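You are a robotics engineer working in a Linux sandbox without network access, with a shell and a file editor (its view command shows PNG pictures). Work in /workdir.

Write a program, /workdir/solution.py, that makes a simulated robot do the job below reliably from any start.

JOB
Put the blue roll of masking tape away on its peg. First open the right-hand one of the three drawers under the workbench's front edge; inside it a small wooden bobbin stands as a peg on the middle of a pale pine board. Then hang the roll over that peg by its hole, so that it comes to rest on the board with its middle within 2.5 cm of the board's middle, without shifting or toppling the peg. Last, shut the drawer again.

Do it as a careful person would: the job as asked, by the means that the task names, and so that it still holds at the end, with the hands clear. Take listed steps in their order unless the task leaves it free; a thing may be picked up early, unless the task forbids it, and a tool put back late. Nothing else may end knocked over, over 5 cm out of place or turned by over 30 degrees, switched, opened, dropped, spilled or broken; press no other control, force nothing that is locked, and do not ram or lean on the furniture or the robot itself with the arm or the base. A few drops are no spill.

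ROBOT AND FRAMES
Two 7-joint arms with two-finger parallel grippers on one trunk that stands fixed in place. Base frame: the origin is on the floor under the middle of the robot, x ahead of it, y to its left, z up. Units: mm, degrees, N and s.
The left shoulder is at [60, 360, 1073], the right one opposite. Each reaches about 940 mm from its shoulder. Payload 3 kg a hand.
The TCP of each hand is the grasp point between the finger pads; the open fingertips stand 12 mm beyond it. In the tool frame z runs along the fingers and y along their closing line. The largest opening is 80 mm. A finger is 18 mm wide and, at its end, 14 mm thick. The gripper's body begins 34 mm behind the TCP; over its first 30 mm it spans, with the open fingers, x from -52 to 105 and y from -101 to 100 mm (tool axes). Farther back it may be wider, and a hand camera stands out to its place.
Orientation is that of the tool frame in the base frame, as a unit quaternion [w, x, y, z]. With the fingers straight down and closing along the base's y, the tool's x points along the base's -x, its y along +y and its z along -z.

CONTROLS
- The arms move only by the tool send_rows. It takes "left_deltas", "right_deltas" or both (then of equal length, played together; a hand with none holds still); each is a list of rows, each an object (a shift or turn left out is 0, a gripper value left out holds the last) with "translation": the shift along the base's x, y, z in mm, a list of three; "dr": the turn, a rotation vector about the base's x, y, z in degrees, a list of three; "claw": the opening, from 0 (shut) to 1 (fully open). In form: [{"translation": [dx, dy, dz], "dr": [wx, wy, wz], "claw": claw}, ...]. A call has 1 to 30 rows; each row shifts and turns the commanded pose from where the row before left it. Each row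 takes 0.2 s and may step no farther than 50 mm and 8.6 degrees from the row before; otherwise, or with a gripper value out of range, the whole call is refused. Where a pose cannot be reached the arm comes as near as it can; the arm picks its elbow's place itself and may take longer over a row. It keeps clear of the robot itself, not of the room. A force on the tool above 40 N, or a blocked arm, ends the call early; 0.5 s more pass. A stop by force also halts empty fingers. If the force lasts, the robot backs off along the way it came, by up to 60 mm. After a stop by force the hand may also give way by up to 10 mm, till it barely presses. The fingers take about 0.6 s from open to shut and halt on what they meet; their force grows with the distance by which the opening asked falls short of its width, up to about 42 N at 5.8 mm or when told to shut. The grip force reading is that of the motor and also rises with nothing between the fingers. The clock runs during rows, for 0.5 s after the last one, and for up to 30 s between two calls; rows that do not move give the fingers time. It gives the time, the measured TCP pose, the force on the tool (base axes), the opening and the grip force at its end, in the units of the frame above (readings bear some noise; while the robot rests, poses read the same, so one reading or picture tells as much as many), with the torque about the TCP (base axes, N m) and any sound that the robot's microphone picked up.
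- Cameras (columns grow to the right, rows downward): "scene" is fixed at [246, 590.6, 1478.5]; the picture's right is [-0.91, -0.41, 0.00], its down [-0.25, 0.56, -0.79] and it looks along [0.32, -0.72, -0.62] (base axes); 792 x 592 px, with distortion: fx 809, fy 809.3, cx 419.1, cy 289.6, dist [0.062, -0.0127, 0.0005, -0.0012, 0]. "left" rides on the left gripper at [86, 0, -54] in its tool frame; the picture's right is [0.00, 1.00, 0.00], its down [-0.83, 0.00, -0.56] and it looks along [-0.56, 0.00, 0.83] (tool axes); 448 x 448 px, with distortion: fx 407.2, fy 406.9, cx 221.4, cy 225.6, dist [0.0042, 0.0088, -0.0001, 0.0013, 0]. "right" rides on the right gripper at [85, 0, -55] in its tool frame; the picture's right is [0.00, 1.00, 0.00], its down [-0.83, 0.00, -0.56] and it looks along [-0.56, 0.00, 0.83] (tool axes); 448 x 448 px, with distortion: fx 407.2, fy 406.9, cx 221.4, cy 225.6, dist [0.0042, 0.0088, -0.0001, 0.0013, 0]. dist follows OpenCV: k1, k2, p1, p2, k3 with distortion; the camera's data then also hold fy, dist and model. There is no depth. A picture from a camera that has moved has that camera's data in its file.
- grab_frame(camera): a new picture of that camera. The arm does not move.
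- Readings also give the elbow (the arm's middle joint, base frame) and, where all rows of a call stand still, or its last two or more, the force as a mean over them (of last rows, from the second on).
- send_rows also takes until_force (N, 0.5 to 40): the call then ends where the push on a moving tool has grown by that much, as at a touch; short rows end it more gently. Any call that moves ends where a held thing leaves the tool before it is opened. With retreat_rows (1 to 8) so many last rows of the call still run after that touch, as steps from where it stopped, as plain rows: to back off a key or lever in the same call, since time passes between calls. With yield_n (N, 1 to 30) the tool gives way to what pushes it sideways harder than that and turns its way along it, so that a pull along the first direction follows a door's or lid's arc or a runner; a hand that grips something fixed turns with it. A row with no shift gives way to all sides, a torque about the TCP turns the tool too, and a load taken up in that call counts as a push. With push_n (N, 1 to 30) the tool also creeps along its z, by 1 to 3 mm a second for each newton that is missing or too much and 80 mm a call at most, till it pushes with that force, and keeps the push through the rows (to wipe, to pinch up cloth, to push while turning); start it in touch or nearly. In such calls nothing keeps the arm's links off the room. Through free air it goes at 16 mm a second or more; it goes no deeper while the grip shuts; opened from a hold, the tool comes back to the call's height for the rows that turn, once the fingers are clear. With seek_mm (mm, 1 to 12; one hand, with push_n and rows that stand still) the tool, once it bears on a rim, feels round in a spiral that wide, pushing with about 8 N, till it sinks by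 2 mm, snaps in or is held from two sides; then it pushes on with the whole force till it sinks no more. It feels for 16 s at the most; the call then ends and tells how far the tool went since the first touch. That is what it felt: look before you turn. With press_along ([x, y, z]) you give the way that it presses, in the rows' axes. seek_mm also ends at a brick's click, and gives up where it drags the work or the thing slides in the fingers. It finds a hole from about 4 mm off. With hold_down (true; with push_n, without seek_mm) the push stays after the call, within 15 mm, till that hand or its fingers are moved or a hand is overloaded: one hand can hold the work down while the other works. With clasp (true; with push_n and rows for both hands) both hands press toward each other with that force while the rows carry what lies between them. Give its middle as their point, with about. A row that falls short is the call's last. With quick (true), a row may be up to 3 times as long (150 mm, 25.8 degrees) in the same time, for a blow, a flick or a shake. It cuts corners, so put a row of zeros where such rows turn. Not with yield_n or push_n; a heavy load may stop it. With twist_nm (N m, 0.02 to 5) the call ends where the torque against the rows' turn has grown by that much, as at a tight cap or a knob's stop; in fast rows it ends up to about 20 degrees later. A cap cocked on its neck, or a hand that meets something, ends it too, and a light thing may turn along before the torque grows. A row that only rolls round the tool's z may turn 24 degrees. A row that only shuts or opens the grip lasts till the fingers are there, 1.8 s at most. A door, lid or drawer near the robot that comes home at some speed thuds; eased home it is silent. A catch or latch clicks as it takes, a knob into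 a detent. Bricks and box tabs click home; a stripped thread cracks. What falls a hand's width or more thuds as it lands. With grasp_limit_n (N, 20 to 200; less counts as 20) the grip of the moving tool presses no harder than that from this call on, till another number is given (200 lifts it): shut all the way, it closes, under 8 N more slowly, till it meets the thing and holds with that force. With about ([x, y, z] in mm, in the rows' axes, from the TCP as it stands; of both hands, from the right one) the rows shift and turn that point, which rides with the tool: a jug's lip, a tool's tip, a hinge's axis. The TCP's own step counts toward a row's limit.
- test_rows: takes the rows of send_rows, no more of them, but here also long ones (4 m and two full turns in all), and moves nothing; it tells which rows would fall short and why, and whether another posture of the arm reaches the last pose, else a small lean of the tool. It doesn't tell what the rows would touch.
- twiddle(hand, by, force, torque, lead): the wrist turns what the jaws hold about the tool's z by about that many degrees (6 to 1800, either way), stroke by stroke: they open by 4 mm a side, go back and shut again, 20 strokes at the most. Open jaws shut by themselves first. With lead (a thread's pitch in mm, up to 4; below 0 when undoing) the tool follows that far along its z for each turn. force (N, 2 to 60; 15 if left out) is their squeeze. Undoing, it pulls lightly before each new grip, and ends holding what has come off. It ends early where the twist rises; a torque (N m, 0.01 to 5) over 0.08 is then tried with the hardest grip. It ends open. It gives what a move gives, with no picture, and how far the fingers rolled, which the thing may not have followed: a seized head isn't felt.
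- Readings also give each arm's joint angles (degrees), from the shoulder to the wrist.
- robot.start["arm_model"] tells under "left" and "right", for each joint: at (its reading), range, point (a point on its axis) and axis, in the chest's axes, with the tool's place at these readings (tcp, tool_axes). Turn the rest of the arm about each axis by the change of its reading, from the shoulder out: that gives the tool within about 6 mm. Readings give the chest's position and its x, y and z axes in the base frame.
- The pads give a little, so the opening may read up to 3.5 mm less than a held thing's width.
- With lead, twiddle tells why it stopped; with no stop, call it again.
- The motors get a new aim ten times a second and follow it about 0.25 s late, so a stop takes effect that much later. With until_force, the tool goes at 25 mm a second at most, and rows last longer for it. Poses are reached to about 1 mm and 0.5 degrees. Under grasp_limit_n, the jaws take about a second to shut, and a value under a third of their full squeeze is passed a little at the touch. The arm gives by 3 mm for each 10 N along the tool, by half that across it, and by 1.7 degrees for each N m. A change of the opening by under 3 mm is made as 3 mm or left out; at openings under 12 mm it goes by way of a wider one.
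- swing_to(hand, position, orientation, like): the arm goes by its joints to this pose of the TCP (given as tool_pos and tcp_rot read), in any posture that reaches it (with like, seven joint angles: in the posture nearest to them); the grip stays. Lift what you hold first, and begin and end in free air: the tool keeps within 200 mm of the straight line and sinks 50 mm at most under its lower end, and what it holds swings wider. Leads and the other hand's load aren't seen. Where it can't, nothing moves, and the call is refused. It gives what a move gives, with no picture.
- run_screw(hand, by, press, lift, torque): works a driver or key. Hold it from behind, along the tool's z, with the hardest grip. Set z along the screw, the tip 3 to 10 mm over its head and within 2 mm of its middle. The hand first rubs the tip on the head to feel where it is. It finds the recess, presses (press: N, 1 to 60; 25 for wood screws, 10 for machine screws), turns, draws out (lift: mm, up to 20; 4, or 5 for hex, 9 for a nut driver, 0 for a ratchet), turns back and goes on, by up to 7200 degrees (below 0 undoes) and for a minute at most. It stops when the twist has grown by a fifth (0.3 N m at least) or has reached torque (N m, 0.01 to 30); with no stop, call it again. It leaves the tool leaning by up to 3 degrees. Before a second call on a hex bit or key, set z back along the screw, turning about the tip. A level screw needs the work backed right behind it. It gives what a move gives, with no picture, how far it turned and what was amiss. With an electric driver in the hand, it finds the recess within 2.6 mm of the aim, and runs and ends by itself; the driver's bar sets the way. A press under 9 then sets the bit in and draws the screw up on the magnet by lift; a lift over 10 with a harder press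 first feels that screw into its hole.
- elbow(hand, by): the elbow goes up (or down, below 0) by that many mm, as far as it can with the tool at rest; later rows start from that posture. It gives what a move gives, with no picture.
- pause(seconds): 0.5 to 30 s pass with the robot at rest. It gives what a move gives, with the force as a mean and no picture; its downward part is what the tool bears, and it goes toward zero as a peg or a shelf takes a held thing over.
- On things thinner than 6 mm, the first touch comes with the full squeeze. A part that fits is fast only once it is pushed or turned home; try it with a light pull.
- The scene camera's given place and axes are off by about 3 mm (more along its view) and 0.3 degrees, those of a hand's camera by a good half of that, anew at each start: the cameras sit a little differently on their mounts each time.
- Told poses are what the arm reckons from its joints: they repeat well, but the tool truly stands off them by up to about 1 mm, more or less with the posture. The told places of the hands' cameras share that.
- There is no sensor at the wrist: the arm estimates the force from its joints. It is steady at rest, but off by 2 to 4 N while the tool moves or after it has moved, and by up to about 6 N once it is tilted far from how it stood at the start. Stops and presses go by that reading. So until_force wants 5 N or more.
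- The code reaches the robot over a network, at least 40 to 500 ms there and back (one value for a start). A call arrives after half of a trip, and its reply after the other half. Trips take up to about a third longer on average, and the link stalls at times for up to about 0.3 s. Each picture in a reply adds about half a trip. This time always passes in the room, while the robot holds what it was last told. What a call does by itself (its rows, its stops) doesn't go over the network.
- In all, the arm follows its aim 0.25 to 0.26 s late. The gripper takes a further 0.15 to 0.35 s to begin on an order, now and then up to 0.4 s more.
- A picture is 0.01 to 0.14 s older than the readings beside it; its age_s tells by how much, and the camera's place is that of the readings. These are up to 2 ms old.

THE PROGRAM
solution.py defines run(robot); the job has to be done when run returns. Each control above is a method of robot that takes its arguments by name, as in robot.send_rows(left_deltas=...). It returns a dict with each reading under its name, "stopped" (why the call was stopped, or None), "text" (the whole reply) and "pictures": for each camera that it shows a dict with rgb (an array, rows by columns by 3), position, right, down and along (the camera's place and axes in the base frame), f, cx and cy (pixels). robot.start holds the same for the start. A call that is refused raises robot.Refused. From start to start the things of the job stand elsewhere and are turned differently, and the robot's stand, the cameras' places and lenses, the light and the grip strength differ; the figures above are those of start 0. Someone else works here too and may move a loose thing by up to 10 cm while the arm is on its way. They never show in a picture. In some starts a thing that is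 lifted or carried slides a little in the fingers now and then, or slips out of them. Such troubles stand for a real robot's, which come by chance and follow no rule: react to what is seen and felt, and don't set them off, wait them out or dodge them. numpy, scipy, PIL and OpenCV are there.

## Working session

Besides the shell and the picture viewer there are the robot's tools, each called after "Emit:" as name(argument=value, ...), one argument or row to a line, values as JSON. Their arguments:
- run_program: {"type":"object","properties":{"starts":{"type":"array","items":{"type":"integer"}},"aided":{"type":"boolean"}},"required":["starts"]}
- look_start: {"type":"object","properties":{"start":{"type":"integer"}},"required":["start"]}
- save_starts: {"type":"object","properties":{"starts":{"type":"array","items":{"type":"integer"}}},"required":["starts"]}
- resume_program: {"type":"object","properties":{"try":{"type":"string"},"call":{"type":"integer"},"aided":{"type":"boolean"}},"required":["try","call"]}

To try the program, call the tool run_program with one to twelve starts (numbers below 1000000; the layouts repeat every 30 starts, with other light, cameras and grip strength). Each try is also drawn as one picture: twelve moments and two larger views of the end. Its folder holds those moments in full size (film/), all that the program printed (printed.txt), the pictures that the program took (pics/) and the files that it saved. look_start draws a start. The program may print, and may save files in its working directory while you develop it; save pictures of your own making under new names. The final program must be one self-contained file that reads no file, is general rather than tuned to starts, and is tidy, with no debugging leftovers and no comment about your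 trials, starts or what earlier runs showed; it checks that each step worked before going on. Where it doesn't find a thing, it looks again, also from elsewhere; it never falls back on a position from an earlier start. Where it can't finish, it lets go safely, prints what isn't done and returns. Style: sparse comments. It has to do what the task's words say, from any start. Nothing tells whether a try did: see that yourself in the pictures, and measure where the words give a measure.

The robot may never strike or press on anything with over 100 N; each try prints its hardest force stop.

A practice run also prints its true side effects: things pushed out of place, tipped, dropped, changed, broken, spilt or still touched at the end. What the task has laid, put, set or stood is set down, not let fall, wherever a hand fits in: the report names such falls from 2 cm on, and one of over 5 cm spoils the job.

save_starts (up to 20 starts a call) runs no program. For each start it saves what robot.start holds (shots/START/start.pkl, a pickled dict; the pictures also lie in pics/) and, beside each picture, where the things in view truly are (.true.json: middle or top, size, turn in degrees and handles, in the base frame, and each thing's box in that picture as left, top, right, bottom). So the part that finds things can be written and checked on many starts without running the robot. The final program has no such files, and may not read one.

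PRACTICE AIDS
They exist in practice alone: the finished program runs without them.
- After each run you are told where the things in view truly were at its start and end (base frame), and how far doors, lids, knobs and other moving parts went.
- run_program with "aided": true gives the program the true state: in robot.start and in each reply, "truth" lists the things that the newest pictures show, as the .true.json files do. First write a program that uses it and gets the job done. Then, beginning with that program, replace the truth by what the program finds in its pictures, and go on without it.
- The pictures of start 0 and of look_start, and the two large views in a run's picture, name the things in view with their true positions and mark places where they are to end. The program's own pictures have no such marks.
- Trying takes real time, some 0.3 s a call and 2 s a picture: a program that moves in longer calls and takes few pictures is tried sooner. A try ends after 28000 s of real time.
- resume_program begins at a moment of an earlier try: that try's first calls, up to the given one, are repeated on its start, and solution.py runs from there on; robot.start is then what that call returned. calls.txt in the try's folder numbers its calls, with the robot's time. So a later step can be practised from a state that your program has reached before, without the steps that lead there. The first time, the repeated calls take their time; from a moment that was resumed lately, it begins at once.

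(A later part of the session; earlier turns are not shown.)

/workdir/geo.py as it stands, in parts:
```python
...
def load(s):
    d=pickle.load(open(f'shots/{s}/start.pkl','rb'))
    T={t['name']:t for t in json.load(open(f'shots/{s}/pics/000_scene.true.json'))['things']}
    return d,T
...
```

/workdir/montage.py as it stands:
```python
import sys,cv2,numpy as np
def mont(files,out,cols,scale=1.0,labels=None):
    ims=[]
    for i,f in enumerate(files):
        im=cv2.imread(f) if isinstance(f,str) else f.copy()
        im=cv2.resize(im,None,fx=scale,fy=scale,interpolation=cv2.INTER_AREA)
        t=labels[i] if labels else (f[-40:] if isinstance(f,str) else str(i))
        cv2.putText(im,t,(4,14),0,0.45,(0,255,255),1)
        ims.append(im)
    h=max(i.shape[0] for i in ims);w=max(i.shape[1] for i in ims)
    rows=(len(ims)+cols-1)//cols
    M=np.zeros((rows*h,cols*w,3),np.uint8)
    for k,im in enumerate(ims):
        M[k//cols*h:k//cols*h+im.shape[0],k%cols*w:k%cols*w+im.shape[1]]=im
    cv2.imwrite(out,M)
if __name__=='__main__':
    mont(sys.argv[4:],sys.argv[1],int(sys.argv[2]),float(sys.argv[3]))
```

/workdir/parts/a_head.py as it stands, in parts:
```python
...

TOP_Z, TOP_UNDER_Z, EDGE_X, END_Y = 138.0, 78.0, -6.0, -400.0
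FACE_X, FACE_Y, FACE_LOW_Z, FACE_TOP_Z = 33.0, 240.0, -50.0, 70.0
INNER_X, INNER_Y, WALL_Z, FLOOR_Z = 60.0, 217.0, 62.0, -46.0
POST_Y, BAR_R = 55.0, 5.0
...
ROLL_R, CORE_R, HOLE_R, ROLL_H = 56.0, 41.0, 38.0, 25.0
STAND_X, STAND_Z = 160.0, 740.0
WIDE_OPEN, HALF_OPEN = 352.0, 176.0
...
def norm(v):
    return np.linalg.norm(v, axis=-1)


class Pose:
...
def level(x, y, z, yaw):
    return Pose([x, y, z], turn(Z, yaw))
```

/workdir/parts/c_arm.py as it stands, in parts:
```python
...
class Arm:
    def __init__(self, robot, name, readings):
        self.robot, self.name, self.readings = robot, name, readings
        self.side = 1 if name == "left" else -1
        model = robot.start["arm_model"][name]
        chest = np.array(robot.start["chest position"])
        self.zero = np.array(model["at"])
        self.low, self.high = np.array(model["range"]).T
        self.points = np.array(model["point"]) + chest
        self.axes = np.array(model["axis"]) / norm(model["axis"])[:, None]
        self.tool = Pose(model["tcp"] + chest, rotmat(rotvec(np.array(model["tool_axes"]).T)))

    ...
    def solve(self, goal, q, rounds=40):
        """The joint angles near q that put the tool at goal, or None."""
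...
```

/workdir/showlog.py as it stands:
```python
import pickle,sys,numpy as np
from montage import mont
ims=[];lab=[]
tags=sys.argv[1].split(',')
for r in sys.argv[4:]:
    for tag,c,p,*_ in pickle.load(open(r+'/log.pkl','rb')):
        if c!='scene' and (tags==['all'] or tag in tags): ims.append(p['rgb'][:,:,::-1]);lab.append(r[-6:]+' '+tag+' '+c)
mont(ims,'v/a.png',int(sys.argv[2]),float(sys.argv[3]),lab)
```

View /workdir/v/a.png

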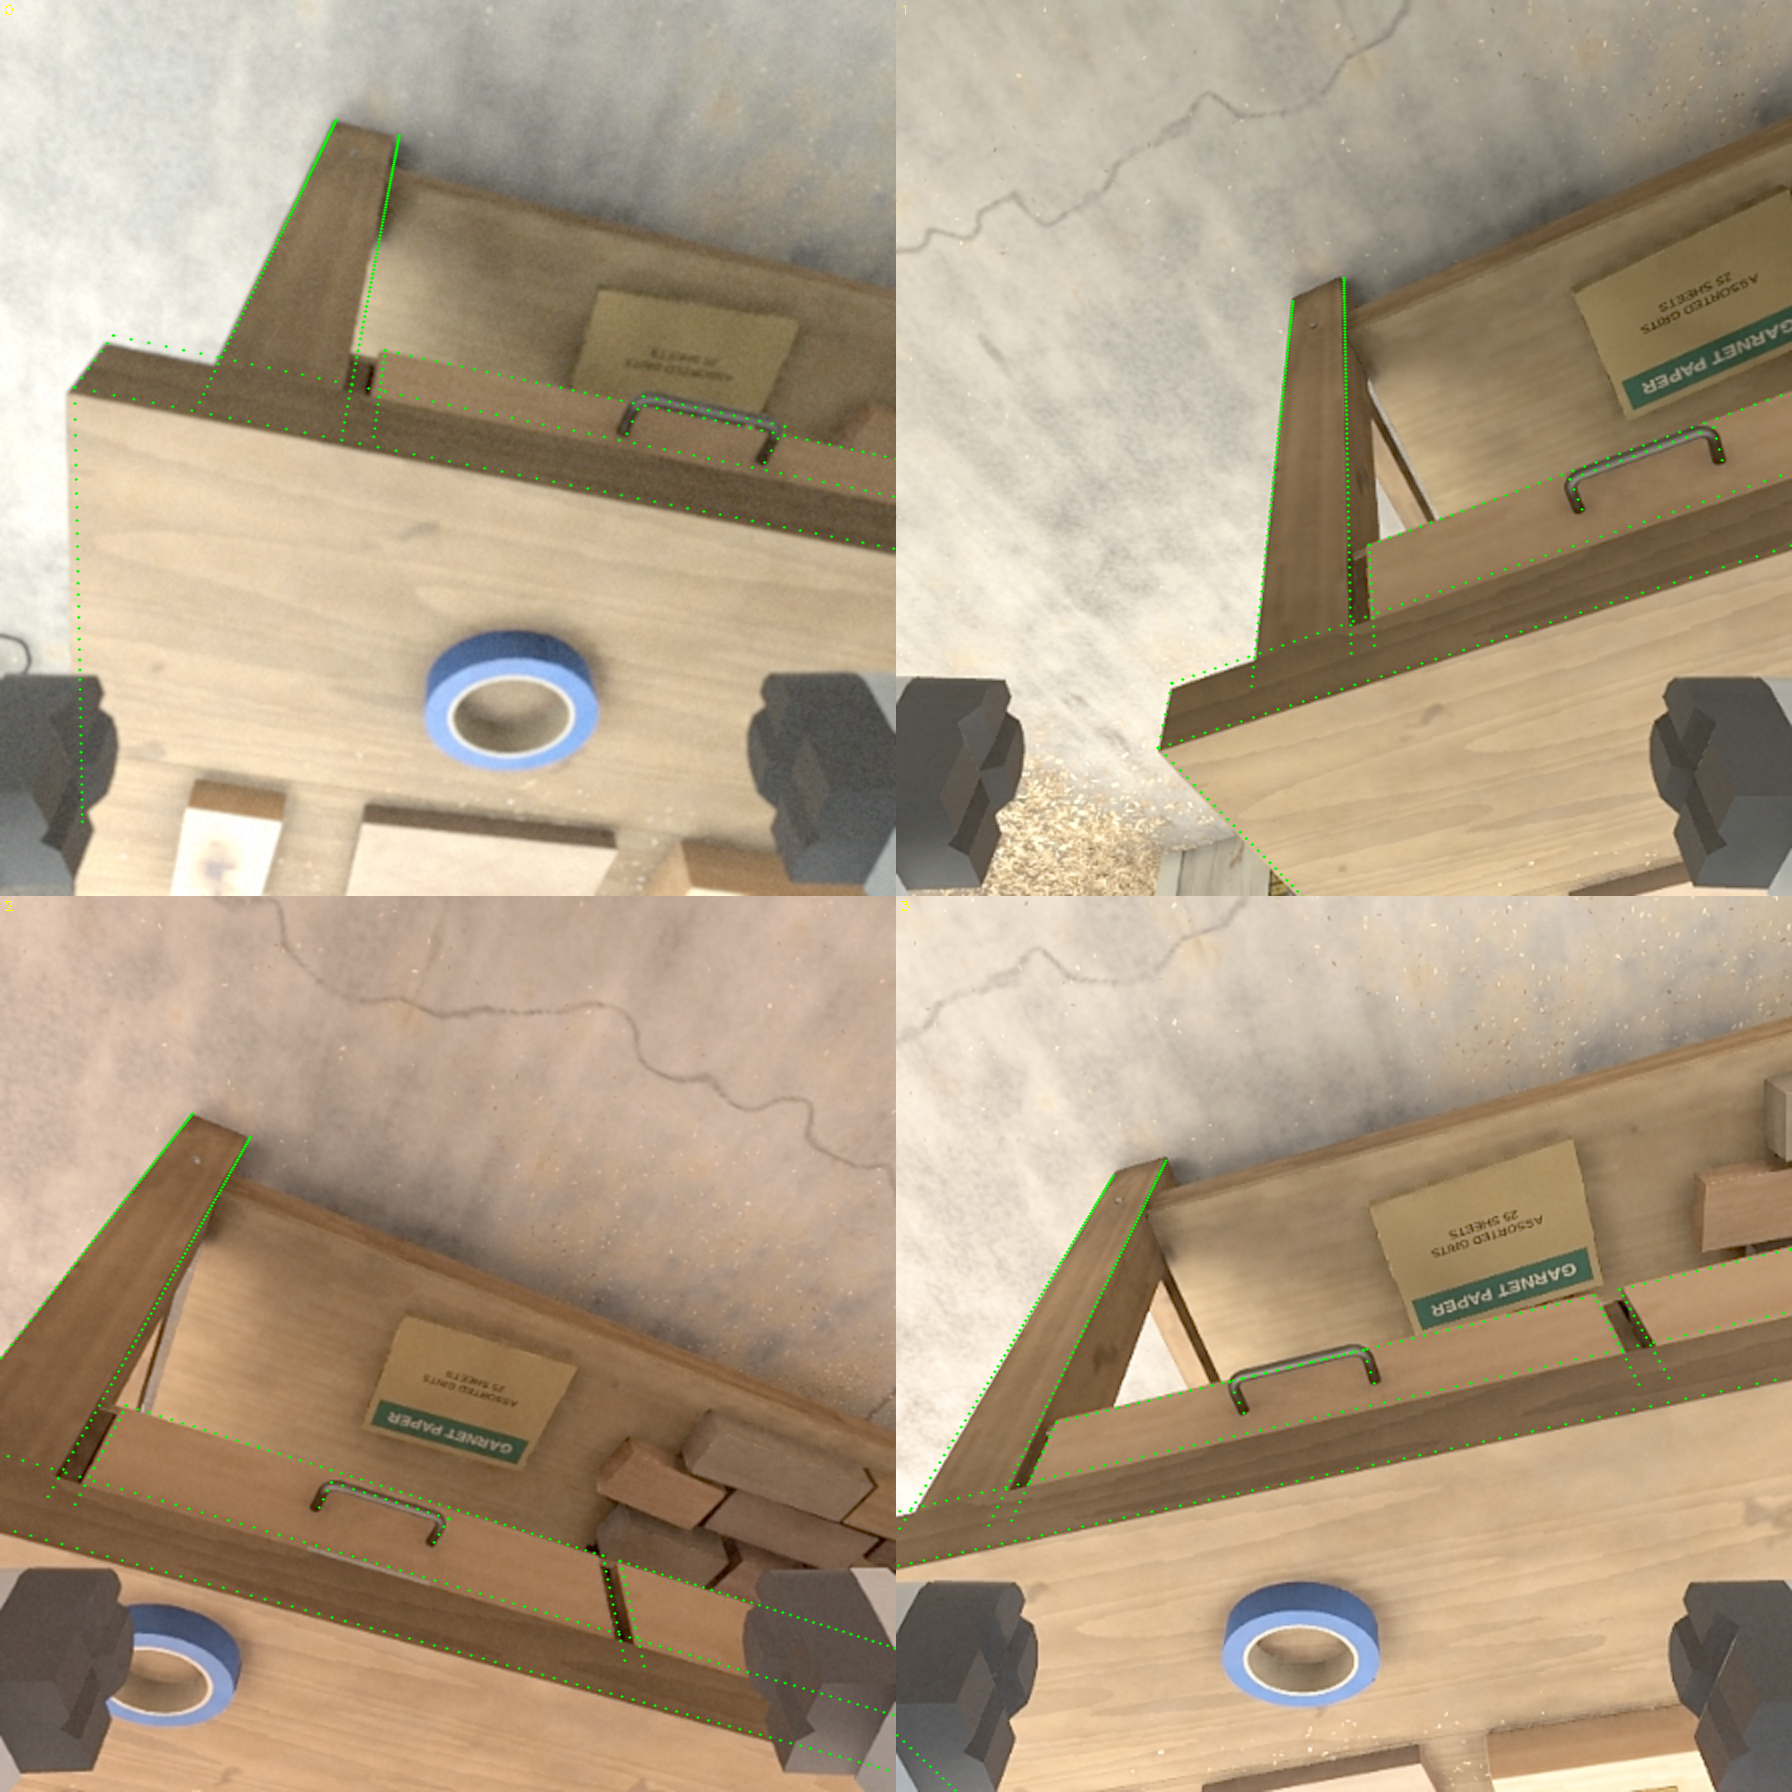

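```bash
cd /workdir && python -c "import cv2,scipy,numpy;print(cv2.__version__,scipy.__version__,numpy.__version__)"; nproc; cat > parts/b_see.py <<'EOF'


# Pictures

class View:
    def __init__(self, picture, tool=None, width=0.0):
        self.eye = Pose(picture["position"], np.array([picture[k] for k in ("right", "down", "along")], float).T)
        self.focus = np.array([picture["f"], picture.get("fy", picture["f"])])
        self.middle = np.array([picture["cx"], picture["cy"]])
        self.dist = np.array(picture.get("dist", np.zeros(5)), float)
        self.tones = np.log(cv2.GaussianBlur(np.asarray(picture["rgb"], np.float32), (0, 0), 0.7) + 10)
        self.free = np.ones(self.tones.shape[:2], np.uint8)
        self.slopes = {}
        if tool is not None:
            for side in (-1, 1):
                finger = product((-12, 12), (side * (width / 2 - 3), side * (width / 2 + 30)), (-35, 15))
                self.paint(self.free, tool(list(finger)), 0)

    def project(self, points):
        local = self.eye.local(points)
        depth = np.maximum(local[..., 2], 1.0)
        x, y = local[..., 0] / depth, local[..., 1] / depth
        k1, k2, p1, p2, k3 = self.dist
        r2 = x * x + y * y
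        bend = r2 * (k1 + r2 * (k2 + r2 * k3))
        warp = np.stack([x * bend + 2 * p1 * x * y + p2 * (r2 + 2 * x * x),
                         y * bend + 2 * p2 * x * y + p1 * (r2 + 2 * y * y)], -1)
        return (np.stack([x, y], -1) + warp * (r2 < 1)[..., None]) * self.focus + self.middle

    def at_height(self, pixels, z):
        lens = np.array([[self.focus[0], 0, self.middle[0]], [0, self.focus[1], self.middle[1]], [0, 0, 1]])
        flat = cv2.undistortPoints(np.array(pixels, float).reshape(-1, 1, 2), lens, self.dist)[:, 0]
        rays = np.c_[flat, np.ones(len(flat))] @ self.eye.R.T
        return self.eye.p + rays * ((z - self.eye.p[2]) / rays[:, 2:])

    def paint(self, canvas, points, value):
        pixels = np.clip(self.project(points), -4000, 4000)
        cv2.fillConvexPoly(canvas, cv2.convexHull(np.round(pixels * 8).astype(np.int32)), value, shift=3)

    def shows(self, pixels):
        size = np.array(self.free.shape[::-1])
        at = np.clip(pixels, 0, size - 1).astype(int)
        return (pixels > 3).all(-1) & (pixels < size - 4).all(-1) & (self.free[at[..., 1], at[..., 0]] > 0)

    def trace(self, edges, pose, solids, shifts=np.zeros(3)):
        """Pixels, normals and weights of a model's edges; a hidden edge has no weight."""
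        points = pose(edges[:, :3] + shifts[..., None, :])
        along = edges[:, 3:6] @ pose.R.T
        across = np.cross(along, points - self.eye.p)
        points = points + across / norm(across)[..., None] * edges[:, 6:]
        pixels = self.project(points)
        run = self.project(points + along / 10) - pixels
        length = norm(run) + 1e-9
        seen = self.shows(pixels)
        for low, high in solids:
            local = pose.local(points)
            sight = pose.local(self.eye.p) - local + 1e-9
            a, b = (np.add(low, 1) - local) / sight, (np.add(high, -1) - local) / sight
            seen &= np.maximum(np.minimum(a, b).max(-1), 0) > np.maximum(a, b).min(-1)
        return pixels, run[..., ::-1] * [1, -1] / length[..., None], seen * np.minimum(2.5 * length, 1)

    def contrast(self, pixels, normals, blur):
        """How steeply the colour changes across, and not along, edges at these pixels."""
        if blur not in self.slopes:
            red, green, blue = np.moveaxis(cv2.GaussianBlur(self.tones, (0, 0), blur), -1, 0)
            layers = np.dstack([(red + green + blue) / 3, red - blue]) * np.hypot(blur, 1.2)
            self.slopes[blur] = np.dstack(np.gradient(layers, axis=(1, 0))).astype(np.float32)
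        flat = np.clip(pixels, -9, 9999).reshape(-1, pixels.shape[-2], 2).astype(np.float32)
        slopes = cv2.remap(self.slopes[blur], flat, None, cv2.INTER_LINEAR).reshape(*pixels.shape[:-1], 4)
        du, dv, nu, nv = slopes[..., :2], slopes[..., 2:], normals[..., :1], normals[..., 1:]
        return np.maximum(norm(du * nu + dv * nv) - 1.5 * norm(du * nv - dv * nu), 0)


def line(a, b, spacing=10.0, bulge=0.0):
    """Edge samples as rows of: point, step to the next one, sideways offset as seen from the camera."""
    n = int(norm(np.subtract(b, a)) / spacing) + 1
    return np.c_[np.linspace(a, b, n), np.tile(np.subtract(b, a) / n, (n, 1)), np.full(n, bulge)]


def rod(a, b, radius):
    return np.r_[line(a, b, 4, radius), line(a, b, 4, -radius)]


def circle(radius, z, n=48):
    a = np.linspace(0, 2 * np.pi, n, endpoint=False)
    spokes = np.c_[np.cos(a), np.sin(a), 0 * a]
    return np.c_[radius * spokes + z * Z, np.cross(Z, spokes) * 2 * np.pi * radius / n, 0 * a]


def scan(views, edges, pose, solids, shifts, blur):
    """The best of these shifts of pose, and its score."""
    scores = 0
    for view in views:
        pixels, normals, weights = view.trace(edges, pose, solids, shifts)
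        contrast = view.contrast(pixels, normals, blur)
        scores = scores + (weights * (contrast / (contrast + 0.05) - 0.2)).sum(-1)
    return scores.max(), pose @ Pose(shifts[scores.argmax()])


def snap(views, edges, pose, solids, loose, reaches):
    """Fits pose to the nearest edges; x, y, z and yaw may give by about loose.

    Also returns for each sample how much of it was in view and how much of that lay on an edge.
    """
    change = np.zeros(4)
    for reach in reaches:
        steps = np.arange(-reach, reach + 0.1, 0.25)
        found = []
        for view in views:
            pixels, normals, weights = view.trace(edges, pose @ level(*change), solids)
            contrast = view.contrast(pixels + steps[:, None, None] * normals, normals, 1.0)
            peaks = contrast * (contrast > np.roll(contrast, 1, 0)) * (contrast >= np.roll(contrast, -1, 0))
            peaks[[0, -1]] = 0
            quality = peaks / (peaks + 0.02)
            best = (quality * np.exp(-0.5 * (steps[:, None] / reach) ** 2)).argmax(0)
            found.append((pixels + steps[best, None] * normals, normals, weights, quality[best, range(len(best))]))

        def misses(c):
            return np.array([((view.trace(edges, pose @ level(*c), [])[0] - target) * normals).sum(-1)
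                             for view, (target, normals, _, _) in zip(views, found)])

        weights, quality = np.array([f[2] for f in found]), np.array([f[3] for f in found])
        for _ in range(3):
            now = misses(change)
            slope = np.stack([misses(change + 0.1 * step) - now for step in np.eye(4)], -1).reshape(-1, 4) / 0.1
            trust = (weights * quality ** 2 / (1 + (3 * now / reach) ** 2)).reshape(-1, 1) / 10
            change = change - np.linalg.solve(slope.T @ (trust * slope) + np.diag(np.power(loose, -2.0)),
                                              (trust * slope).T @ now.ravel() + change / np.square(loose))
    matched = weights * (quality > 0.4) * (np.abs(misses(change)) < 2.5)
    return pose @ level(*change), weights.sum(0), matched.sum(0)


SLAB = ([EDGE_X, END_Y, TOP_UNDER_Z], [900, 1400, TOP_Z])
HANDLE = np.r_[rod([0, -42, 0], [0, 42, 0], BAR_R),
               rod([12, -POST_Y, 0], [FACE_X - 3, -POST_Y, 0], BAR_R),
               rod([12, POST_Y, 0], [FACE_X - 3, POST_Y, 0], BAR_R)]
RIGHT_END = np.r_[line([EDGE_X, END_Y, TOP_Z], [300, END_Y, TOP_Z], 6),
                  line([EDGE_X, END_Y, TOP_Z], [EDGE_X, END_Y, TOP_UNDER_Z], 6),
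                  line([FACE_X, -350, FACE_TOP_Z], [FACE_X, -350, -600]),
                  line([FACE_X, -260, FACE_TOP_Z], [FACE_X, -260, -600])]
FRONT = np.vstack([line([EDGE_X, END_Y, z], [EDGE_X, 1000, z]) for z in (TOP_Z, TOP_UNDER_Z)]
                  + [line([FACE_X, -FACE_Y, FACE_LOW_Z], [FACE_X, 740, FACE_LOW_Z])]
                  + [line([FACE_X, y, FACE_LOW_Z], [FACE_X, y, FACE_TOP_Z], 6) for y in (-FACE_Y, FACE_Y, 260)])
BENCH = np.r_[HANDLE, RIGHT_END, FRONT]


def long_lines(view):
    grey = np.clip((cv2.GaussianBlur(view.tones, (0, 0), 1.2) - 2.3) * 78, 0, 255).astype(np.uint8)
    outline = cv2.Canny(grey, 12, 30, L2gradient=True) * view.free
    for _ in range(6):
        lines = cv2.HoughLines(outline, 1.5, np.pi / 720, 70)
        if lines is None:
            return
        rho, theta = lines.reshape(-1, 2)[0]
        pixels = np.argwhere(outline)[:, ::-1]
        pixels = pixels[np.abs(pixels @ [np.cos(theta), np.sin(theta)] - rho) < 2.5]
        outline[pixels[:, 1], pixels[:, 0]] = 0
        run = np.linalg.eigh(np.cov(pixels.T))[1][:, 1]
        yield pixels.mean(0) + np.outer([-50, 50], run)


def fit_bench(views, guess):
    """The bench frame near guess, a score, and whether its handle and right end were both seen."""
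    pose, seen, matched = snap(views, BENCH, guess, [SLAB], (30, 30, 30, 5), (10, 6, 4, 4))
    parts = np.cumsum([0, len(HANDLE), len(RIGHT_END)])
    seen, matched = np.add.reduceat(seen, parts), np.add.reduceat(matched, parts)
    return (matched - 0.35 * seen).sum(), pose, (matched, seen)


def find_bench(views):
    """Tries each long line as the top's front edge, then slides the bench along it."""
    fronts = []
    for view in views:
        for ends in long_lines(view):
            low, high = (view.at_height(ends, z) - TOP_Z * Z for z in BENCH_HEIGHTS)
            run = low[1] - low[0]
            frame = level(0, 0, 0, np.degrees(np.arctan(-run[0] / (run[1] + 1e-9))))
            shifts = np.linspace(frame.local(low[0]), frame.local(high[0]), 40)
            shifts[:, 1] = frame.local(view.eye.p)[1] - 250
            fronts.append(scan(views, FRONT, frame, [], shifts, 2.0))
    fits = []
    for _, pose in sorted(fronts, key=lambda front: -front[0])[:5]:
        pose = pose @ Pose(Y * (pose.local(np.zeros(3))[1] - 1000))
        _, pose = scan(views, BENCH, pose, [(SLAB[0], [900, 9000, TOP_Z])], np.outer(np.arange(0, 2000, 4), Y), 2.5)
        fits.append(fit_bench(views, pose))
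    return sorted(fits, key=lambda fit: -fit[0])
EOF
sed -i 's/^STAND_X, STAND_Z/BENCH_HEIGHTS = 800.0, 920.0\nSTAND_X, STAND_Z/' parts/a_head.py
cat > vt.py <<'EOF'
import pickle,glob,geo,time,sys
exec(open('parts/a_head.py').read()+open('parts/b_see.py').read())
def toolpose(r,c): return Pose(r[c+'_tool_pos'],Rotation.from_quat(np.roll(r[c+'_tcp_rot'],-1)).as_matrix())
def mk(e):
    tag,c,p,T,r=e[:5]
    return View(p) if c=='scene' else View(p,toolpose(r,c),r[c+'_grip_width'])
def logs(pat):
    for f in sorted(glob.glob(f'runs/{pat}/log.pkl')):
        yield f.split('/')[1],pickle.load(open(f,'rb'))
def truebench(L):
    h,R,a=geo.frame(L[0][3]);return level(*h,a)
def err(B,p): return np.r_[B.local(p.p),p.yaw-B.yaw]
EOF
cat > t1.py <<'EOF'
from vt import *
for n,L in logs('00[45]_*'):
    B=truebench(L);V=[mk(e) for e in L if e[0]=='survey' and e[1]!='scene']
    t=time.time();F=find_bench(V)
    print(n,'t %.1f'%(time.time()-t))
    last=None
    for s,p,(m,se) in F:
        if last is None or norm(last.p-p.p)>10: print('   %.0f'%s,err(B,p),m,m/(se+1e-9))
        last=p
EOF
python t1.py
```

```text
4.12.0 1.16.1 2.3.5
2
004_start0 t 1.9
   181 [ 6.2  0.9 -3.6  0.4] [ 51.9  65.2 239.1] [0.8 0.9 0.7]
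   155 [ 15.5  -3.1 -31.4  -0.1] [ 53.7  66.3 216.9] [0.8 0.9 0.6]
   67 [ -97.3 -144.5  -52.3   -0. ] [ 20.    1.7 129. ] [0.6 0.1 0.7]
   48 [ -98.  -161.8  -88.1   -0.9] [ 20.6   0.  113. ] [0.6 0.  0.6]
   17 [-108.  -165.5  -69.7   -0.2] [ 8.8  0.  86. ] [0.2 0.  0.5]
004_start16 t 1.9
   269 [ 8.1 -1.8 -8.2  0.2] [ 31.9 193.9 247.9] [0.5 1.  0.8]
   106 [-12.4  -3.3 -48.8   1.4] [ 33.7  98.1 186.2] [0.5 0.5 0.5]
   57 [-194.5   69.8  -55.3    0.6] [ 19.4  35.3 172.2] [0.4 0.2 0.6]
   26 [-197.1   68.8  -75.2    0. ] [ 17.6  33.4 143.4] [0.3 0.2 0.5]
004_start24 t 1.8
   274 [ 7.1 -4.9 -2.8  0. ] [ 35.3 185.4 230.6] [0.5 1.  0.9]
   220 [ 31.6 -17.8 -25.9  -0. ] [ 29.8 126.2 272.5] [0.5 0.7 0.8]
   215 [-12.2   6.9  14.3   0.1] [ 52.  148.9 184.8] [0.8 0.8 0.8]
   173 [-11.7  -6.2   9.7   3.3] [ 50.5 153.1 137.8] [0.8 0.9 0.6]
   69 [-17.2   7.3 -37.4   0.3] [ 22.2 102.8 120.7] [0.4 0.5 0.5]
004_start7 t 1.8
   208 [ 2.1  3.7 -3.7 -0. ] [ 35.   31.7 273.8] [0.7 0.7 1. ]
   54 [-220.  -246.8   36.5   -2.7] [  0.   0. 116.] [0.  0.  0.7]
   16 [-32.2  21.  -17.8   0. ] [ 10.9  23.8 101.6] [0.3 0.4 0.4]
005_start1 t 1.8
   292 [ 5.3 -4.9 -2.8  0.2] [ 65.3 152.1 273.6] [0.8 1.  0.8]
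   157 [  7.3  -5.3 -65.3   0.2] [ 26.  114.7 221.5] [0.4 0.7 0.6]
   47 [-126.  -256.4  -54.     0.2] [ 20.5   1.  114. ] [0.6 0.1 0.6]
   38 [-124.2 -256.9  -84.8   -0.5] [ 10.3   1.  118. ] [0.3 0.1 0.6]
005_start16 t 1.9
   277 [ 8.2 -1.9 -8.4  0.2] [ 36.6 194.8 250.3] [0.5 1.  0.8]
   84 [-16.9  -4.2 -43.2   1.2] [ 27.8  98.1 169.4] [0.4 0.5 0.5]
   54 [-197.3   69.   -48.1    0.6] [ 15.8  33.4 173.2] [0.3 0.2 0.6]
   26 [-193.3   68.7  -73.3   -1. ] [ 24.5  37.7 130.7] [0.5 0.3 0.5]
005_start2 t 1.8
   317 [ 2.4 -1.8  1.1  0.3] [ 55.1 186.8 285.4] [0.8 1.  0.8]
   127 [ -3.1  -4.5 -55.1   1.5] [ 28.8 143.5 171.5] [0.4 0.8 0.5]
   20 [-182.7   58.7  -69.4   -0.4] [ 12.4  30.4 141.4] [0.2 0.2 0.5]
005_start23 t 1.8
   309 [ 7.3  0.1 -3.3 -0.1] [ 64.4 185.4 260.6] [1.  1.  0.8]
   104 [-41.7  28.8  30.   -0.1] [ 31.5 118.7 151.1] [0.5 0.6 0.5]
   29 [-881.6  142.7  -66.8 -118.4] [  0.   0. 104.] [0.  0.  0.5]
   14 [-140.5   76.4   49.6    0.9] [17.5 74.5 82.2] [0.3 0.4 0.4]
005_start24 t 1.8
   280 [ 7.2 -5.3 -2.9  0. ] [ 35.3 187.9 234.6] [0.5 1.  0.9]
   225 [ 31.9 -18.4 -26.2  -0. ] [ 35.2 126.6 272.4] [0.6 0.6 0.8]
   222 [-12.3   6.4  14.1   0.1] [ 54.1 147.6 190.9] [0.8 0.8 0.8]
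   70 [-17.1   6.4 -37.8   0.4] [ 23.1 103.5 120.6] [0.4 0.5 0.5]
005_start26 t 1.7
   234 [ 5.8 -1.8 -2.8 -0.2] [ 28.9  91.9 276.5] [0.5 0.9 0.9]
   155 [-37.7  -2.   44.8  -0.4] [ 50.6  42.9 206.6] [0.8 0.5 0.8]
   148 [-15.7   7.7  17.6  -0.4] [ 47.7  37.  221.1] [0.8 0.4 0.8]
   92 [-28.   12.8 -25.3  -0.4] [ 27.6  39.7 186.6] [0.5 0.4 0.6]
005_start29 t 1.7
   354 [ 0.9 -2.6  4.   0.2] [ 53.3 174.  340.1] [0.9 1.  0.9]
   92 [-103.3  -54.1  -33.1    0.5] [ 14.4  86.3 165.3] [0.3 0.6 0.6]
   79 [-123.   -46.3   56.2    0.4] [ 24.7  77.6 135.2] [0.4 0.5 0.5]
005_start3 t 1.7
   263 [ 7.2 -0.6 -2.2  0.2] [ 63.4  65.2 316.8] [1.  1.  0.8]
   117 [ -3.    8.1 -42.4   0.6] [ 14.6  55.2 232.9] [0.2 0.8 0.6]
   87 [-143.9 -136.6   33.9    0. ] [ 12.7   0.  168.5] [0.3 0.  0.7]
   52 [-117.4 -349.4  -60.     0.5] [  1.5   0.  125. ] [1.  0.  0.6]
005_start5 t 1.7
   300 [3.2 2.1 2.1 0.3] [ 45.9 111.9 343.9] [0.6 1.  0.9]
   113 [  0.    4.3 -51.7   0.4] [ 19.5 109.5 195.5] [0.3 0.9 0.5]
   65 [-156.9  162.1  -36.6    0.1] [ 18.1  33.2 163.4] [0.4 0.2 0.7]
005_start6 t 1.7
   312 [ 1.7 -1.7  1.3  0.4] [ 68.  177.7 269.4] [0.9 1.  0.8]
   162 [  3.8  -3.4 -58.5   0.2] [ 15.  129.7 220.1] [0.2 0.8 0.7]
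   52 [-118.3  -17.5  -55.6   -0. ] [ 27.6  36.6 134. ] [0.4 0.3 0.6]
   30 [-104.   -64.7  -82.7   27.5] [ 13.7  39.4 105.5] [0.3 0.4 0.5]
005_start7 t 1.6
   210 [ 2.2  3.7 -3.3 -0. ] [ 34.9  32.9 274.3] [0.7 0.7 1. ]
   44 [-181.8 -134.5  -70.    -0.3] [ 13.2   0.  120. ] [0.3 0.  0.6]
   24 [-37.9  24.  -10.4   0.1] [  8.1  24.3 112.2] [0.2 0.4 0.5]
   23 [ 392.1 -686.5  -11.     4.4] [ 0.   0.  96.6] [0.  0.  0.5]
005_start8 t 1.7
   316 [ 7.2 -0.1 -1.7  0. ] [ 58.9 179.9 287.2] [0.8 1.  0.8]
   151 [  6.5  -1.2 -60.    0.3] [ 19.4 132.8 209.2] [0.3 0.8 0.6]
   55 [-146.2  -15.   -52.4   -0.1] [ 26.4  34.3 145. ] [0.4 0.3 0.6]
```

```bash
cd /workdir && cat > cal.py <<'EOF'
from vt import *
D=[]
for n,L in logs(sys.argv[1]):
    B=truebench(L)
    for e in L:
        if e[1]=='scene': continue
        h=np.array(e[3]['right bench drawer']['handles'][0])
        D.append((n,e[0],mk(e),B,Pose(h,B.R),e))
def cal(name,a,b,tags,drawer=False,solids=[SLAB],reach=6,bulge=0):
    E=line(a,b,4,bulge);off=np.zeros(3)
    for it in range(3):
        A=[];r=[]
        for n,tag,v,B,Dr,e in D:
            if not any(tag.startswith(t) for t in tags): continue
            P=(Dr if drawer else B)
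            px,nn,w=v.trace(E,P,solids,off)
            w=v.trace(E,P,solids)[2]*v.shows(px)
            k=w>0
            if k.sum()<4: continue
            st=np.arange(-reach,reach+.1,.25)
            c=v.contrast(px+st[:,None,None]*nn,nn,1.0)[:,k]
            c=(c/(c+0.1)).mean(1);i=c.argmax()
            if i in(0,len(st)-1): continue
            A.append([((v.trace(E,P,[],off+d)[0]-px)*nn).sum(-1)[k].mean() for d in np.eye(3)]);r.append(st[i])
        A=np.array(A);r=np.array(r);s=norm(A);A/=s[:,None];r/=s
        sol=least_squares(lambda x:np.r_[A@x-r,0.05*x],np.zeros(3),loss='soft_l1',f_scale=2)
        off=off+sol.x
    print(name,len(r),'off',off,'+-',np.sqrt(np.diag(np.linalg.inv(A.T@A+0.0025*np.eye(3))))*np.std(sol.fun),'rms %.1f'%np.std(sol.fun))
if __name__=='__main__':
  t=['survey','inside','rim','roll','front','look']
  cal('top edge',[EDGE_X,-390,TOP_Z],[EDGE_X,600,TOP_Z],t)
  cal('under edge',[EDGE_X,-390,TOP_UNDER_Z],[EDGE_X,600,TOP_UNDER_Z],t,reach=9)
  cal('end',[0,END_Y,TOP_Z],[300,END_Y,TOP_Z],t)
  cal('corner',[EDGE_X,END_Y,TOP_Z],[EDGE_X,END_Y,TOP_UNDER_Z],t)
  t=['survey','handle0','close','front']
  cal('leg1',[FACE_X,-350,70],[FACE_X,-350,-300],t)
  cal('leg2',[FACE_X,-260,70],[FACE_X,-260,-300],t,reach=4)
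  cal('low',[FACE_X,-240,FACE_LOW_Z],[FACE_X,240,FACE_LOW_Z],t,reach=7)
  for y in(-240,240,260): cal('v%d'%y,[FACE_X,y,FACE_LOW_Z],[FACE_X,y,70],t,reach=4)
  for s in(-1,1):
    cal('bar',[0,-40,0],[0,40,0],t,bulge=5*s,reach=4)
    for y in(-55,55): cal('post%d'%y,[12,y,0],[30,y,0],t,bulge=5*s,reach=4)
EOF
python cal.py '005_*'
```

```text
top edge 63 off [ 6.1  0.1 -2.6] +- [ 0.6 29.   0.8] rms 1.4
under edge 73 off [ 6.4  0.1 -1.5] +- [ 0.6 32.3  0.8] rms 1.6
end 11 off [ 0.  -1.5  0.4] +- [29.   0.6  1.2] rms 1.5
corner 10 off [ 4.4 -0.9  0. ] +- [ 1.   0.6 26.1] rms 1.3
leg1 19 off [ 7.2 -0.4  0. ] +- [ 0.7  0.6 34.3] rms 1.7
leg2 23 off [ 7.6 -3.3  0. ] +- [ 0.6  0.5 31.7] rms 1.6
low 43 off [ 2.9 -0.1 -4.9] +- [ 0.7 32.6  0.7] rms 1.6
v-240 17 off [ 2.3 -2.   0. ] +- [ 0.8  0.5 33.9] rms 1.7
v240 16 off [3.5 1.3 0. ] +- [ 1.2  0.9 49.1] rms 2.5
v260 16 off [4.5 2.7 0. ] +- [ 1.2  0.9 48.2] rms 2.4
bar 43 off [-4.6 -0.   0.5] +- [ 0.6 39.6  0.5] rms 2.0
post-55 35 off [ 0.  -0.3 -0.9] +- [33.   0.4  0.5] rms 1.7
post55 24 off [-0.   2.2  1.7] +- [43.7  0.6  0.8] rms 2.2
bar 29 off [ 1.5  0.  -0.4] +- [ 0.9 50.3  1. ] rms 2.5
post-55 27 off [-0.  -0.9 -1.2] +- [28.   0.3  0.5] rms 1.4
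post55 29 off [-0.  -0.7 -1.1] +- [31.5  0.4  0.5] rms 1.6
```

```bash
cd /workdir && python - <<'EOF'
import pickle
L=pickle.load(open('runs/005_start1/log.pkl','rb'))
for e in L:
    T=e[3]; print(e[0],e[1],T['right bench drawer']['now'],T['right bench drawer']['handles'])
for n in ('right bench drawer','masking tape','pine shelf blank','beech bobbin'): print(T[n])
print(list(T))
EOF
python showlog.py rim,after176,after175,after177,after0,handle176,handle175,handle177 6 0.7 runs/005_start{1,2,7,8}
```

```text
survey left 0.0 [[566.0, 36.0, 731.0]]
survey right 0.0 [[566.0, 36.0, 731.0]]
survey scene 0.0 [[566.0, 36.0, 731.0]]
handle0 right 0.0 [[566.0, 36.0, 731.0]]
close right 0.0 [[566.0, 36.0, 731.0]]
after176 right 175.2 [[391.0, 32.0, 731.0]]
rim right 175.2 [[391.0, 32.0, 731.0]]
inside left 350.4 [[216.0, 28.0, 731.0]]
inside left 350.4 [[216.0, 28.0, 731.0]]
inside left 350.4 [[216.0, 28.0, 731.0]]
roll right 350.4 [[216.0, 28.0, 731.0]]
roll2 right 350.4 [[216.0, 28.0, 731.0]]
gripped right 350.4 [[216.0, 28.0, 731.0]]
lifted right 350.4 [[216.0, 28.0, 731.0]]
carried right 350.4 [[216.0, 28.0, 731.0]]
carried scene 350.4 [[216.0, 28.0, 731.0]]
over right 350.4 [[216.0, 28.0, 731.0]]
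down right 350.4 [[216.0, 28.0, 731.0]]
placed right 350.4 [[216.0, 28.0, 731.0]]
rim right 350.4 [[216.0, 28.0, 731.0]]
handle176 right 175.2 [[391.0, 32.0, 731.0]]
after0 right -0.0 [[566.0, 36.0, 731.0]]
{'name': 'right bench drawer', 'centre': [780.0, 41.0, 722.0], 'handles': [[566.0, 36.0, 731.0]], 'moves': 'slides', 'axis': [-1.0, -0.02, 0.0], 'now': -0.0, 'shut_open': [0.0, 359.0]}
{'name': 'masking tape', 'centre': [819.0, -59.0, 723.0], 'size': [112.0, 112.0, 25.0], 'yaw': -101.0, 'tilt': 0, 'foot_top_z': [710.0, 735.0]}
{'name': 'pine shelf blank', 'centre': [819.0, -68.0, 698.0], 'size': [190.0, 130.0, 25.0], 'yaw': 1.0, 'tilt': 0, 'foot_top_z': [685.0, 710.0]}
{'name': 'beech bobbin', 'centre': [819.0, -68.0, 728.0], 'size': [30.0, 30.0, 36.0], 'yaw': -89.0, 'tilt': 0, 'foot_top_z': [710.0, 746.0]}
['right bench drawer', 'masking tape', 'cherry panel', 'cork block', 'pine shelf blank', 'beech bobbin', 'hinge board', 'pencilled beech rail', 'sanding block', 'beech drilling block']
```

View /workdir/v/a.png

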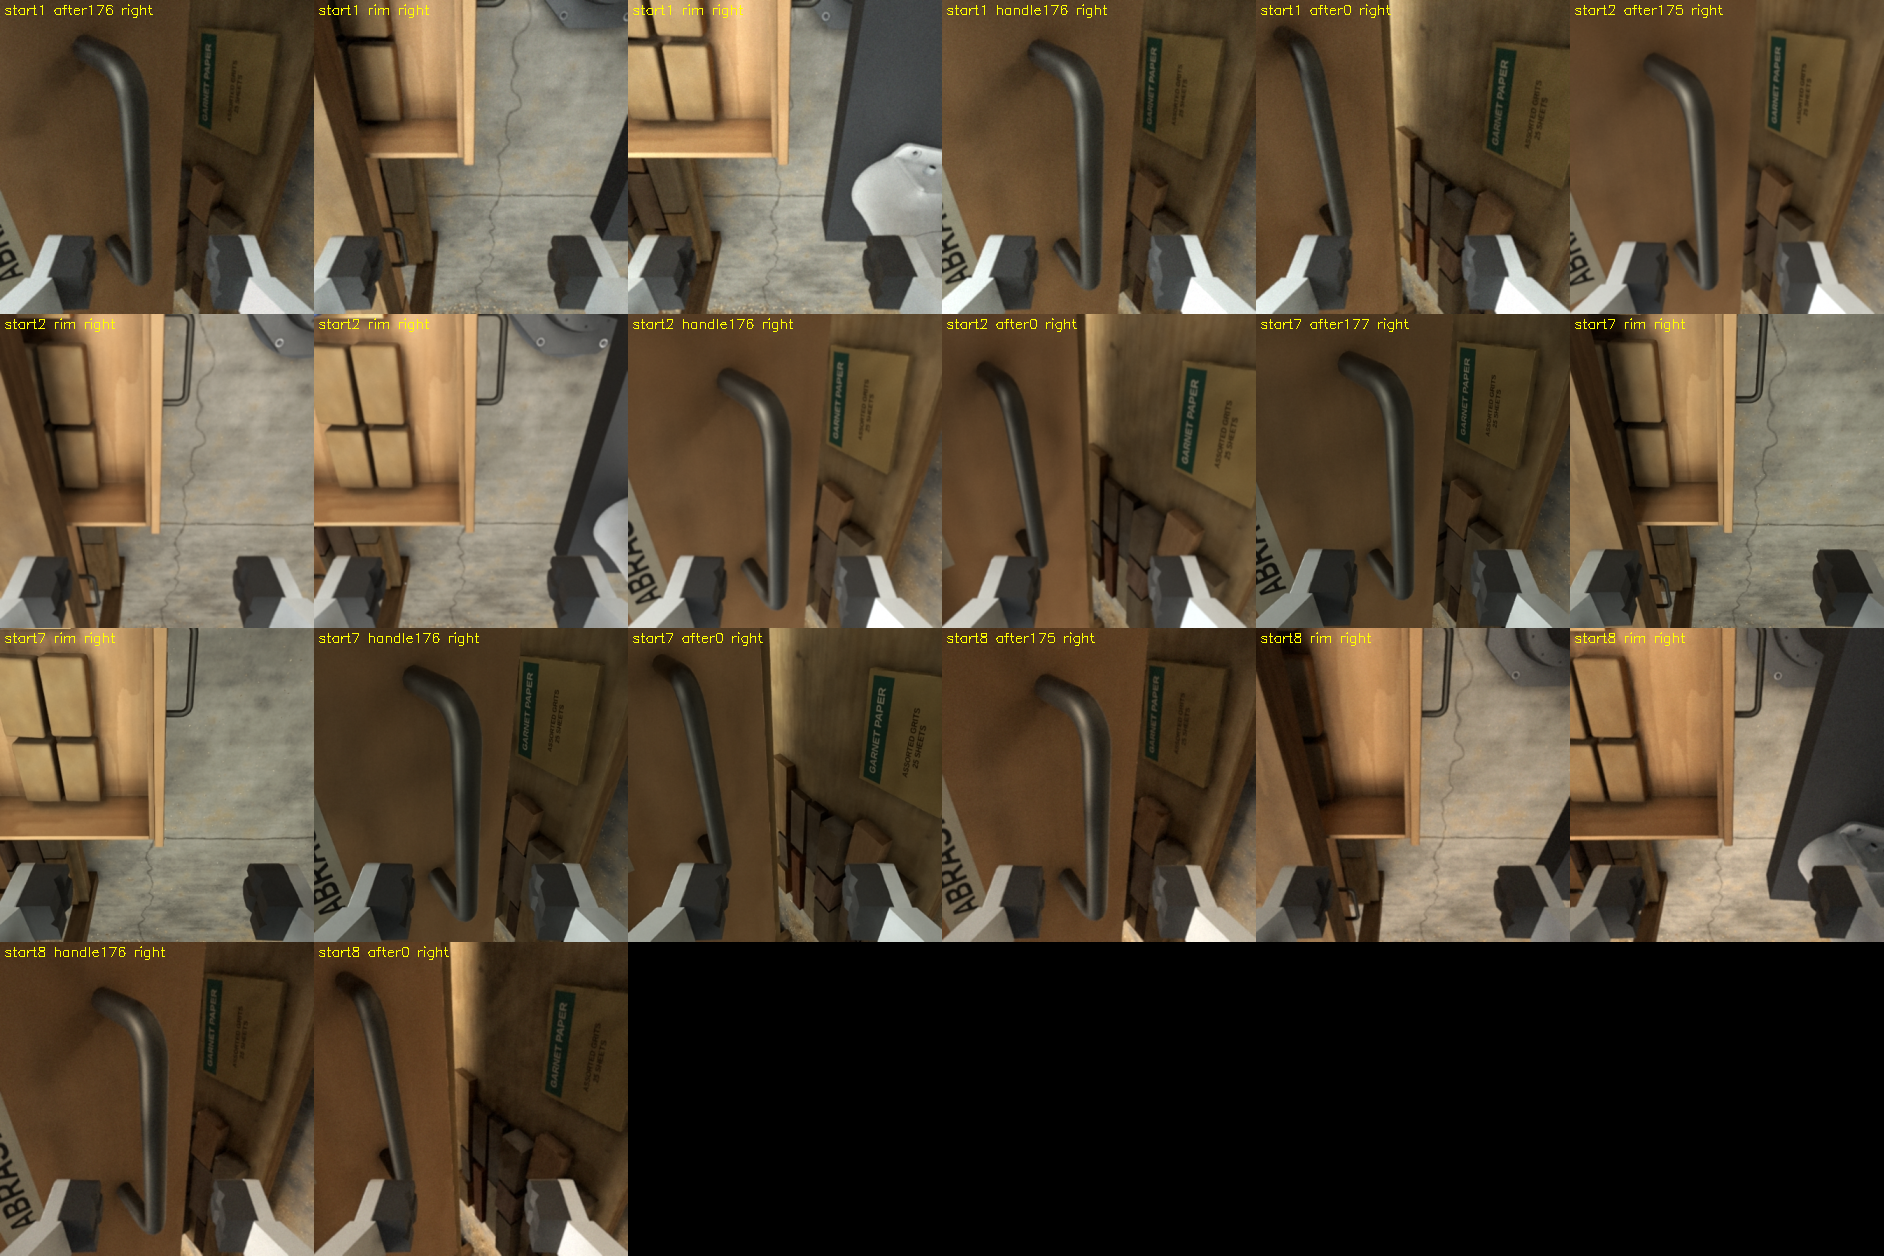

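```bash
cd /workdir && python - <<'EOF'
import re
s=open('parts/a_head.py').read()
s=s.replace("138.0, 78.0, -6.0, -400.0","136.0, 76.0, 0.0, -401.0").replace("33.0, 240.0, -50.0, 70.0","36.0, 241.5, -54.0, 70.0")
open('parts/a_head.py','w').write(s)
s=open('parts/b_see.py').read()
s=s.replace("line([FACE_X, -350, FACE_TOP_Z], [FACE_X, -350, -600])","line([40, -350, FACE_TOP_Z], [40, -350, -600])").replace("line([FACE_X, -260, FACE_TOP_Z], [FACE_X, -260, -600])","line([40, -263, FACE_TOP_Z], [40, -263, -600])").replace("FACE_Y, 260)","FACE_Y, 262)")
open('parts/b_see.py','w').write(s)
EOF
python t1.py | grep -A2 start | grep -v '^--'; cat > cal2.py <<'EOF'
from cal import *
t=['rim']
cal('rim outer',[36,-240,70],[36,240,70],t,True,reach=6)
cal('rim inner',[58,-200,62],[58,200,62],t,True,reach=4)
cal('wall out',[70,230,62],[170,230,62],t,True,reach=6)
cal('wall in',[70,217,62],[170,217,62],t,True,reach=6)
cal('rwall in',[170,-217,62],[370,-217,62],['inside'],True,reach=8)
t=['after','handle','close']
for s in(-1,1):
    cal('bar',[0,-40,0],[0,40,0],t,True,[],bulge=5*s,reach=8)
    for y in(-55,55): cal('post%d'%y,[15,y,0],[32,y,0],t,True,[],bulge=5*s,reach=8)
cal('low',[FACE_X,-240,FACE_LOW_Z],[FACE_X,240,FACE_LOW_Z],['after1','handle1'],True,[],reach=12)
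EOF
python cal2.py '005_*'
```

```text
004_start0 t 1.7
   223 [-6.3  8.2 10.4  0.3] [ 57.1  71.2 268.9] [0.8 1.  0.8]
   97 [ -6.2   9.1 -44.3   0.2] [ 14.1  74.2 193.3] [0.2 1.  0.5]
004_start16 t 1.8
   346 [ 1.7 -0.4 -5.6  0.2] [ 64.8 193.5 294.7] [0.9 1.  0.9]
   81 [-146.2 -106.2  -44.8   37.9] [ 23.1  79.4 134.1] [0.4 0.6 0.5]
004_start24 t 1.7
   316 [ 0.7 -3.  -0.1 -0. ] [ 68.8 184.2 242. ] [1. 1. 1.]
   200 [-18.8   7.2  18.7   0.1] [ 41.  127.6 203.7] [0.6 0.7 0.8]
004_start7 t 1.7
   224 [-3.1  3.9 -2.6 -0.2] [ 51.1  31.1 274.8] [1.  0.7 1. ]
   66 [-185.4 -125.4  -18.7   -1.5] [ 23.5   0.  133. ] [0.5 0.  0.6]
005_start1 t 1.7
   335 [-0.6 -3.8 -0.5  0.2] [ 70.  152.8 314.5] [0.9 1.  0.9]
   173 [  0.2  -3.9 -61.4   0.2] [ 25.8 114.6 239.6] [0.3 0.7 0.7]
005_start16 t 1.7
   345 [ 1.3 -0.3 -5.3  0.2] [ 64.4 194.2 293.1] [0.9 1.  0.9]
   85 [-146.4 -106.4  -44.3   37.9] [ 24.   79.6 137.1] [0.5 0.6 0.5]
005_start2 t 1.8
   351 [-3.  -0.9  3.   0.2] [ 69.9 187.5 303.8] [1.  1.  0.9]
   96 [-61.    2.2  18.    0.3] [ 21.9  97.9 184.3] [0.3 0.5 0.6]
005_start23 t 1.7
   352 [ 0.5  1.4  0.4 -0.1] [ 67.3 186.3 302.6] [1.  1.  0.9]
   145 [  1.2   0.9 -58.4  -0.1] [ 15.6 158.1 188.1] [0.2 0.8 0.5]
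005_start24 t 1.7
   318 [ 0.7 -3.4 -0.2 -0.1] [ 68.2 185.8 244. ] [1. 1. 1.]
   192 [-18.7   6.8  18.7   0.1] [ 44.8 121.6 198.7] [0.6 0.7 0.8]
005_start26 t 1.7
   289 [-0.1 -0.8 -0.9 -0.2] [ 59.7  91.6 303.6] [1.  0.9 1. ]
   167 [-12.   -0.6  11.   -0.5] [ 56.5  38.1 233. ] [0.9 0.4 0.8]
005_start29 t 1.7
   337 [-4.4 -1.1  5.9  0.1] [ 57.2 173.7 323.6] [0.9 1.  0.9]
   156 [ 47.6 -19.5 -36.7   0.3] [ 24.2 109.8 254.3] [0.4 0.7 0.6]
005_start3 t 1.8
   313 [ 3.9 -1.3 -3.9  0.2] [ 68.5  65.5 363.9] [1.  1.  0.9]
   151 [ -1.9   1.9 -52.7   0.5] [ 12.4  65.6 266.1] [0.2 1.  0.6]
005_start5 t 1.7
   335 [-0.2  1.7  1.4  0.1] [ 74.6 109.9 353.6] [1.  1.  0.9]
   116 [ -5.2   5.  -50.1   0.3] [ 21.4 107.3 200.6] [0.3 0.9 0.5]
005_start6 t 1.7
   348 [-3.  -1.1  2.7  0.1] [ 76.3 177.3 298.5] [0.9 1.  0.9]
   151 [ -3.   -1.5 -54.5   0.1] [ 20.7 129.8 204.5] [0.3 0.8 0.6]
005_start7 t 1.7
   224 [-3.1  3.8 -1.8 -0.2] [ 51.   32.3 273.8] [1.  0.7 1. ]
   50 [-183.  -110.5  -57.5   -0.3] [ 11.8   0.  129. ] [0.3 0.  0.6]
005_start8 t 1.7
   375 [ 1.6  0.5  0.2 -0. ] [ 77.1 180.  330.5] [1. 1. 1.]
   136 [ -0.4   0.5 -56.1   0.2] [ 16.7 133.  198.5] [0.2 0.8 0.6]Traceback (most recent call last):
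  File "/workdir/cal2.py", line 3, in <module>
    cal('rim outer',[36,-240,70],[36,240,70],t,True,reach=6)
    ~~~^^^^^^^^^^^^^^^^^^^^^^^^^^^^^^^^^^^^^^^^^^^^^^^^^^^^^
  File "/workdir/cal.py", line 25, in cal
    A=np.array(A);r=np.array(r);s=norm(A);A/=s[:,None];r/=s
                                             ~^^^^^^^^
IndexError: invalid index to scalar variable.
```

```bash
cd /workdir && sed -i 's/True,reach/True,[],reach/' cal2.py && python cal2.py '005_*'
```

```text
rim outer 21 off [-0.2 -0.   6.6] +- [ 0.7 23.2 22.6] rms 1.2
rim inner 21 off [ -0.4   0.  -12. ] +- [ 0.9 23.  22.4] rms 1.1
wall out 15 off [ -0.   26.4 -33.1] +- [44.7  5.1  5.7] rms 2.2
wall in 13 off [-0.  14.  -6.8] +- [41.7  5.7  6.3] rms 2.1
rwall in 32 off [ 0.  13.3 20.3] +- [61.8  3.7  6.6] rms 3.1
bar 54 off [-0.3  0.1  1.3] +- [ 0.9 22.4  0.3] rms 1.1
post-55 41 off [-0.  -1.2  1.6] +- [21.7  0.3  0.3] rms 1.1
post55 36 off [0.  0.4 1. ] +- [21.5  0.4  0.2] rms 1.1
bar 53 off [-0.8  0.1  1.9] +- [ 0.9 23.   0.4] rms 1.2
post-55 39 off [ 0.  -2.3  1.4] +- [23.4  0.4  0.3] rms 1.2
post55 35 off [-0.  -0.2  0.1] +- [20.2  0.3  0.2] rms 1.0
low 21 off [ 8.5  0.  -4.5] +- [12.4 26.5 11.1] rms 1.3
```

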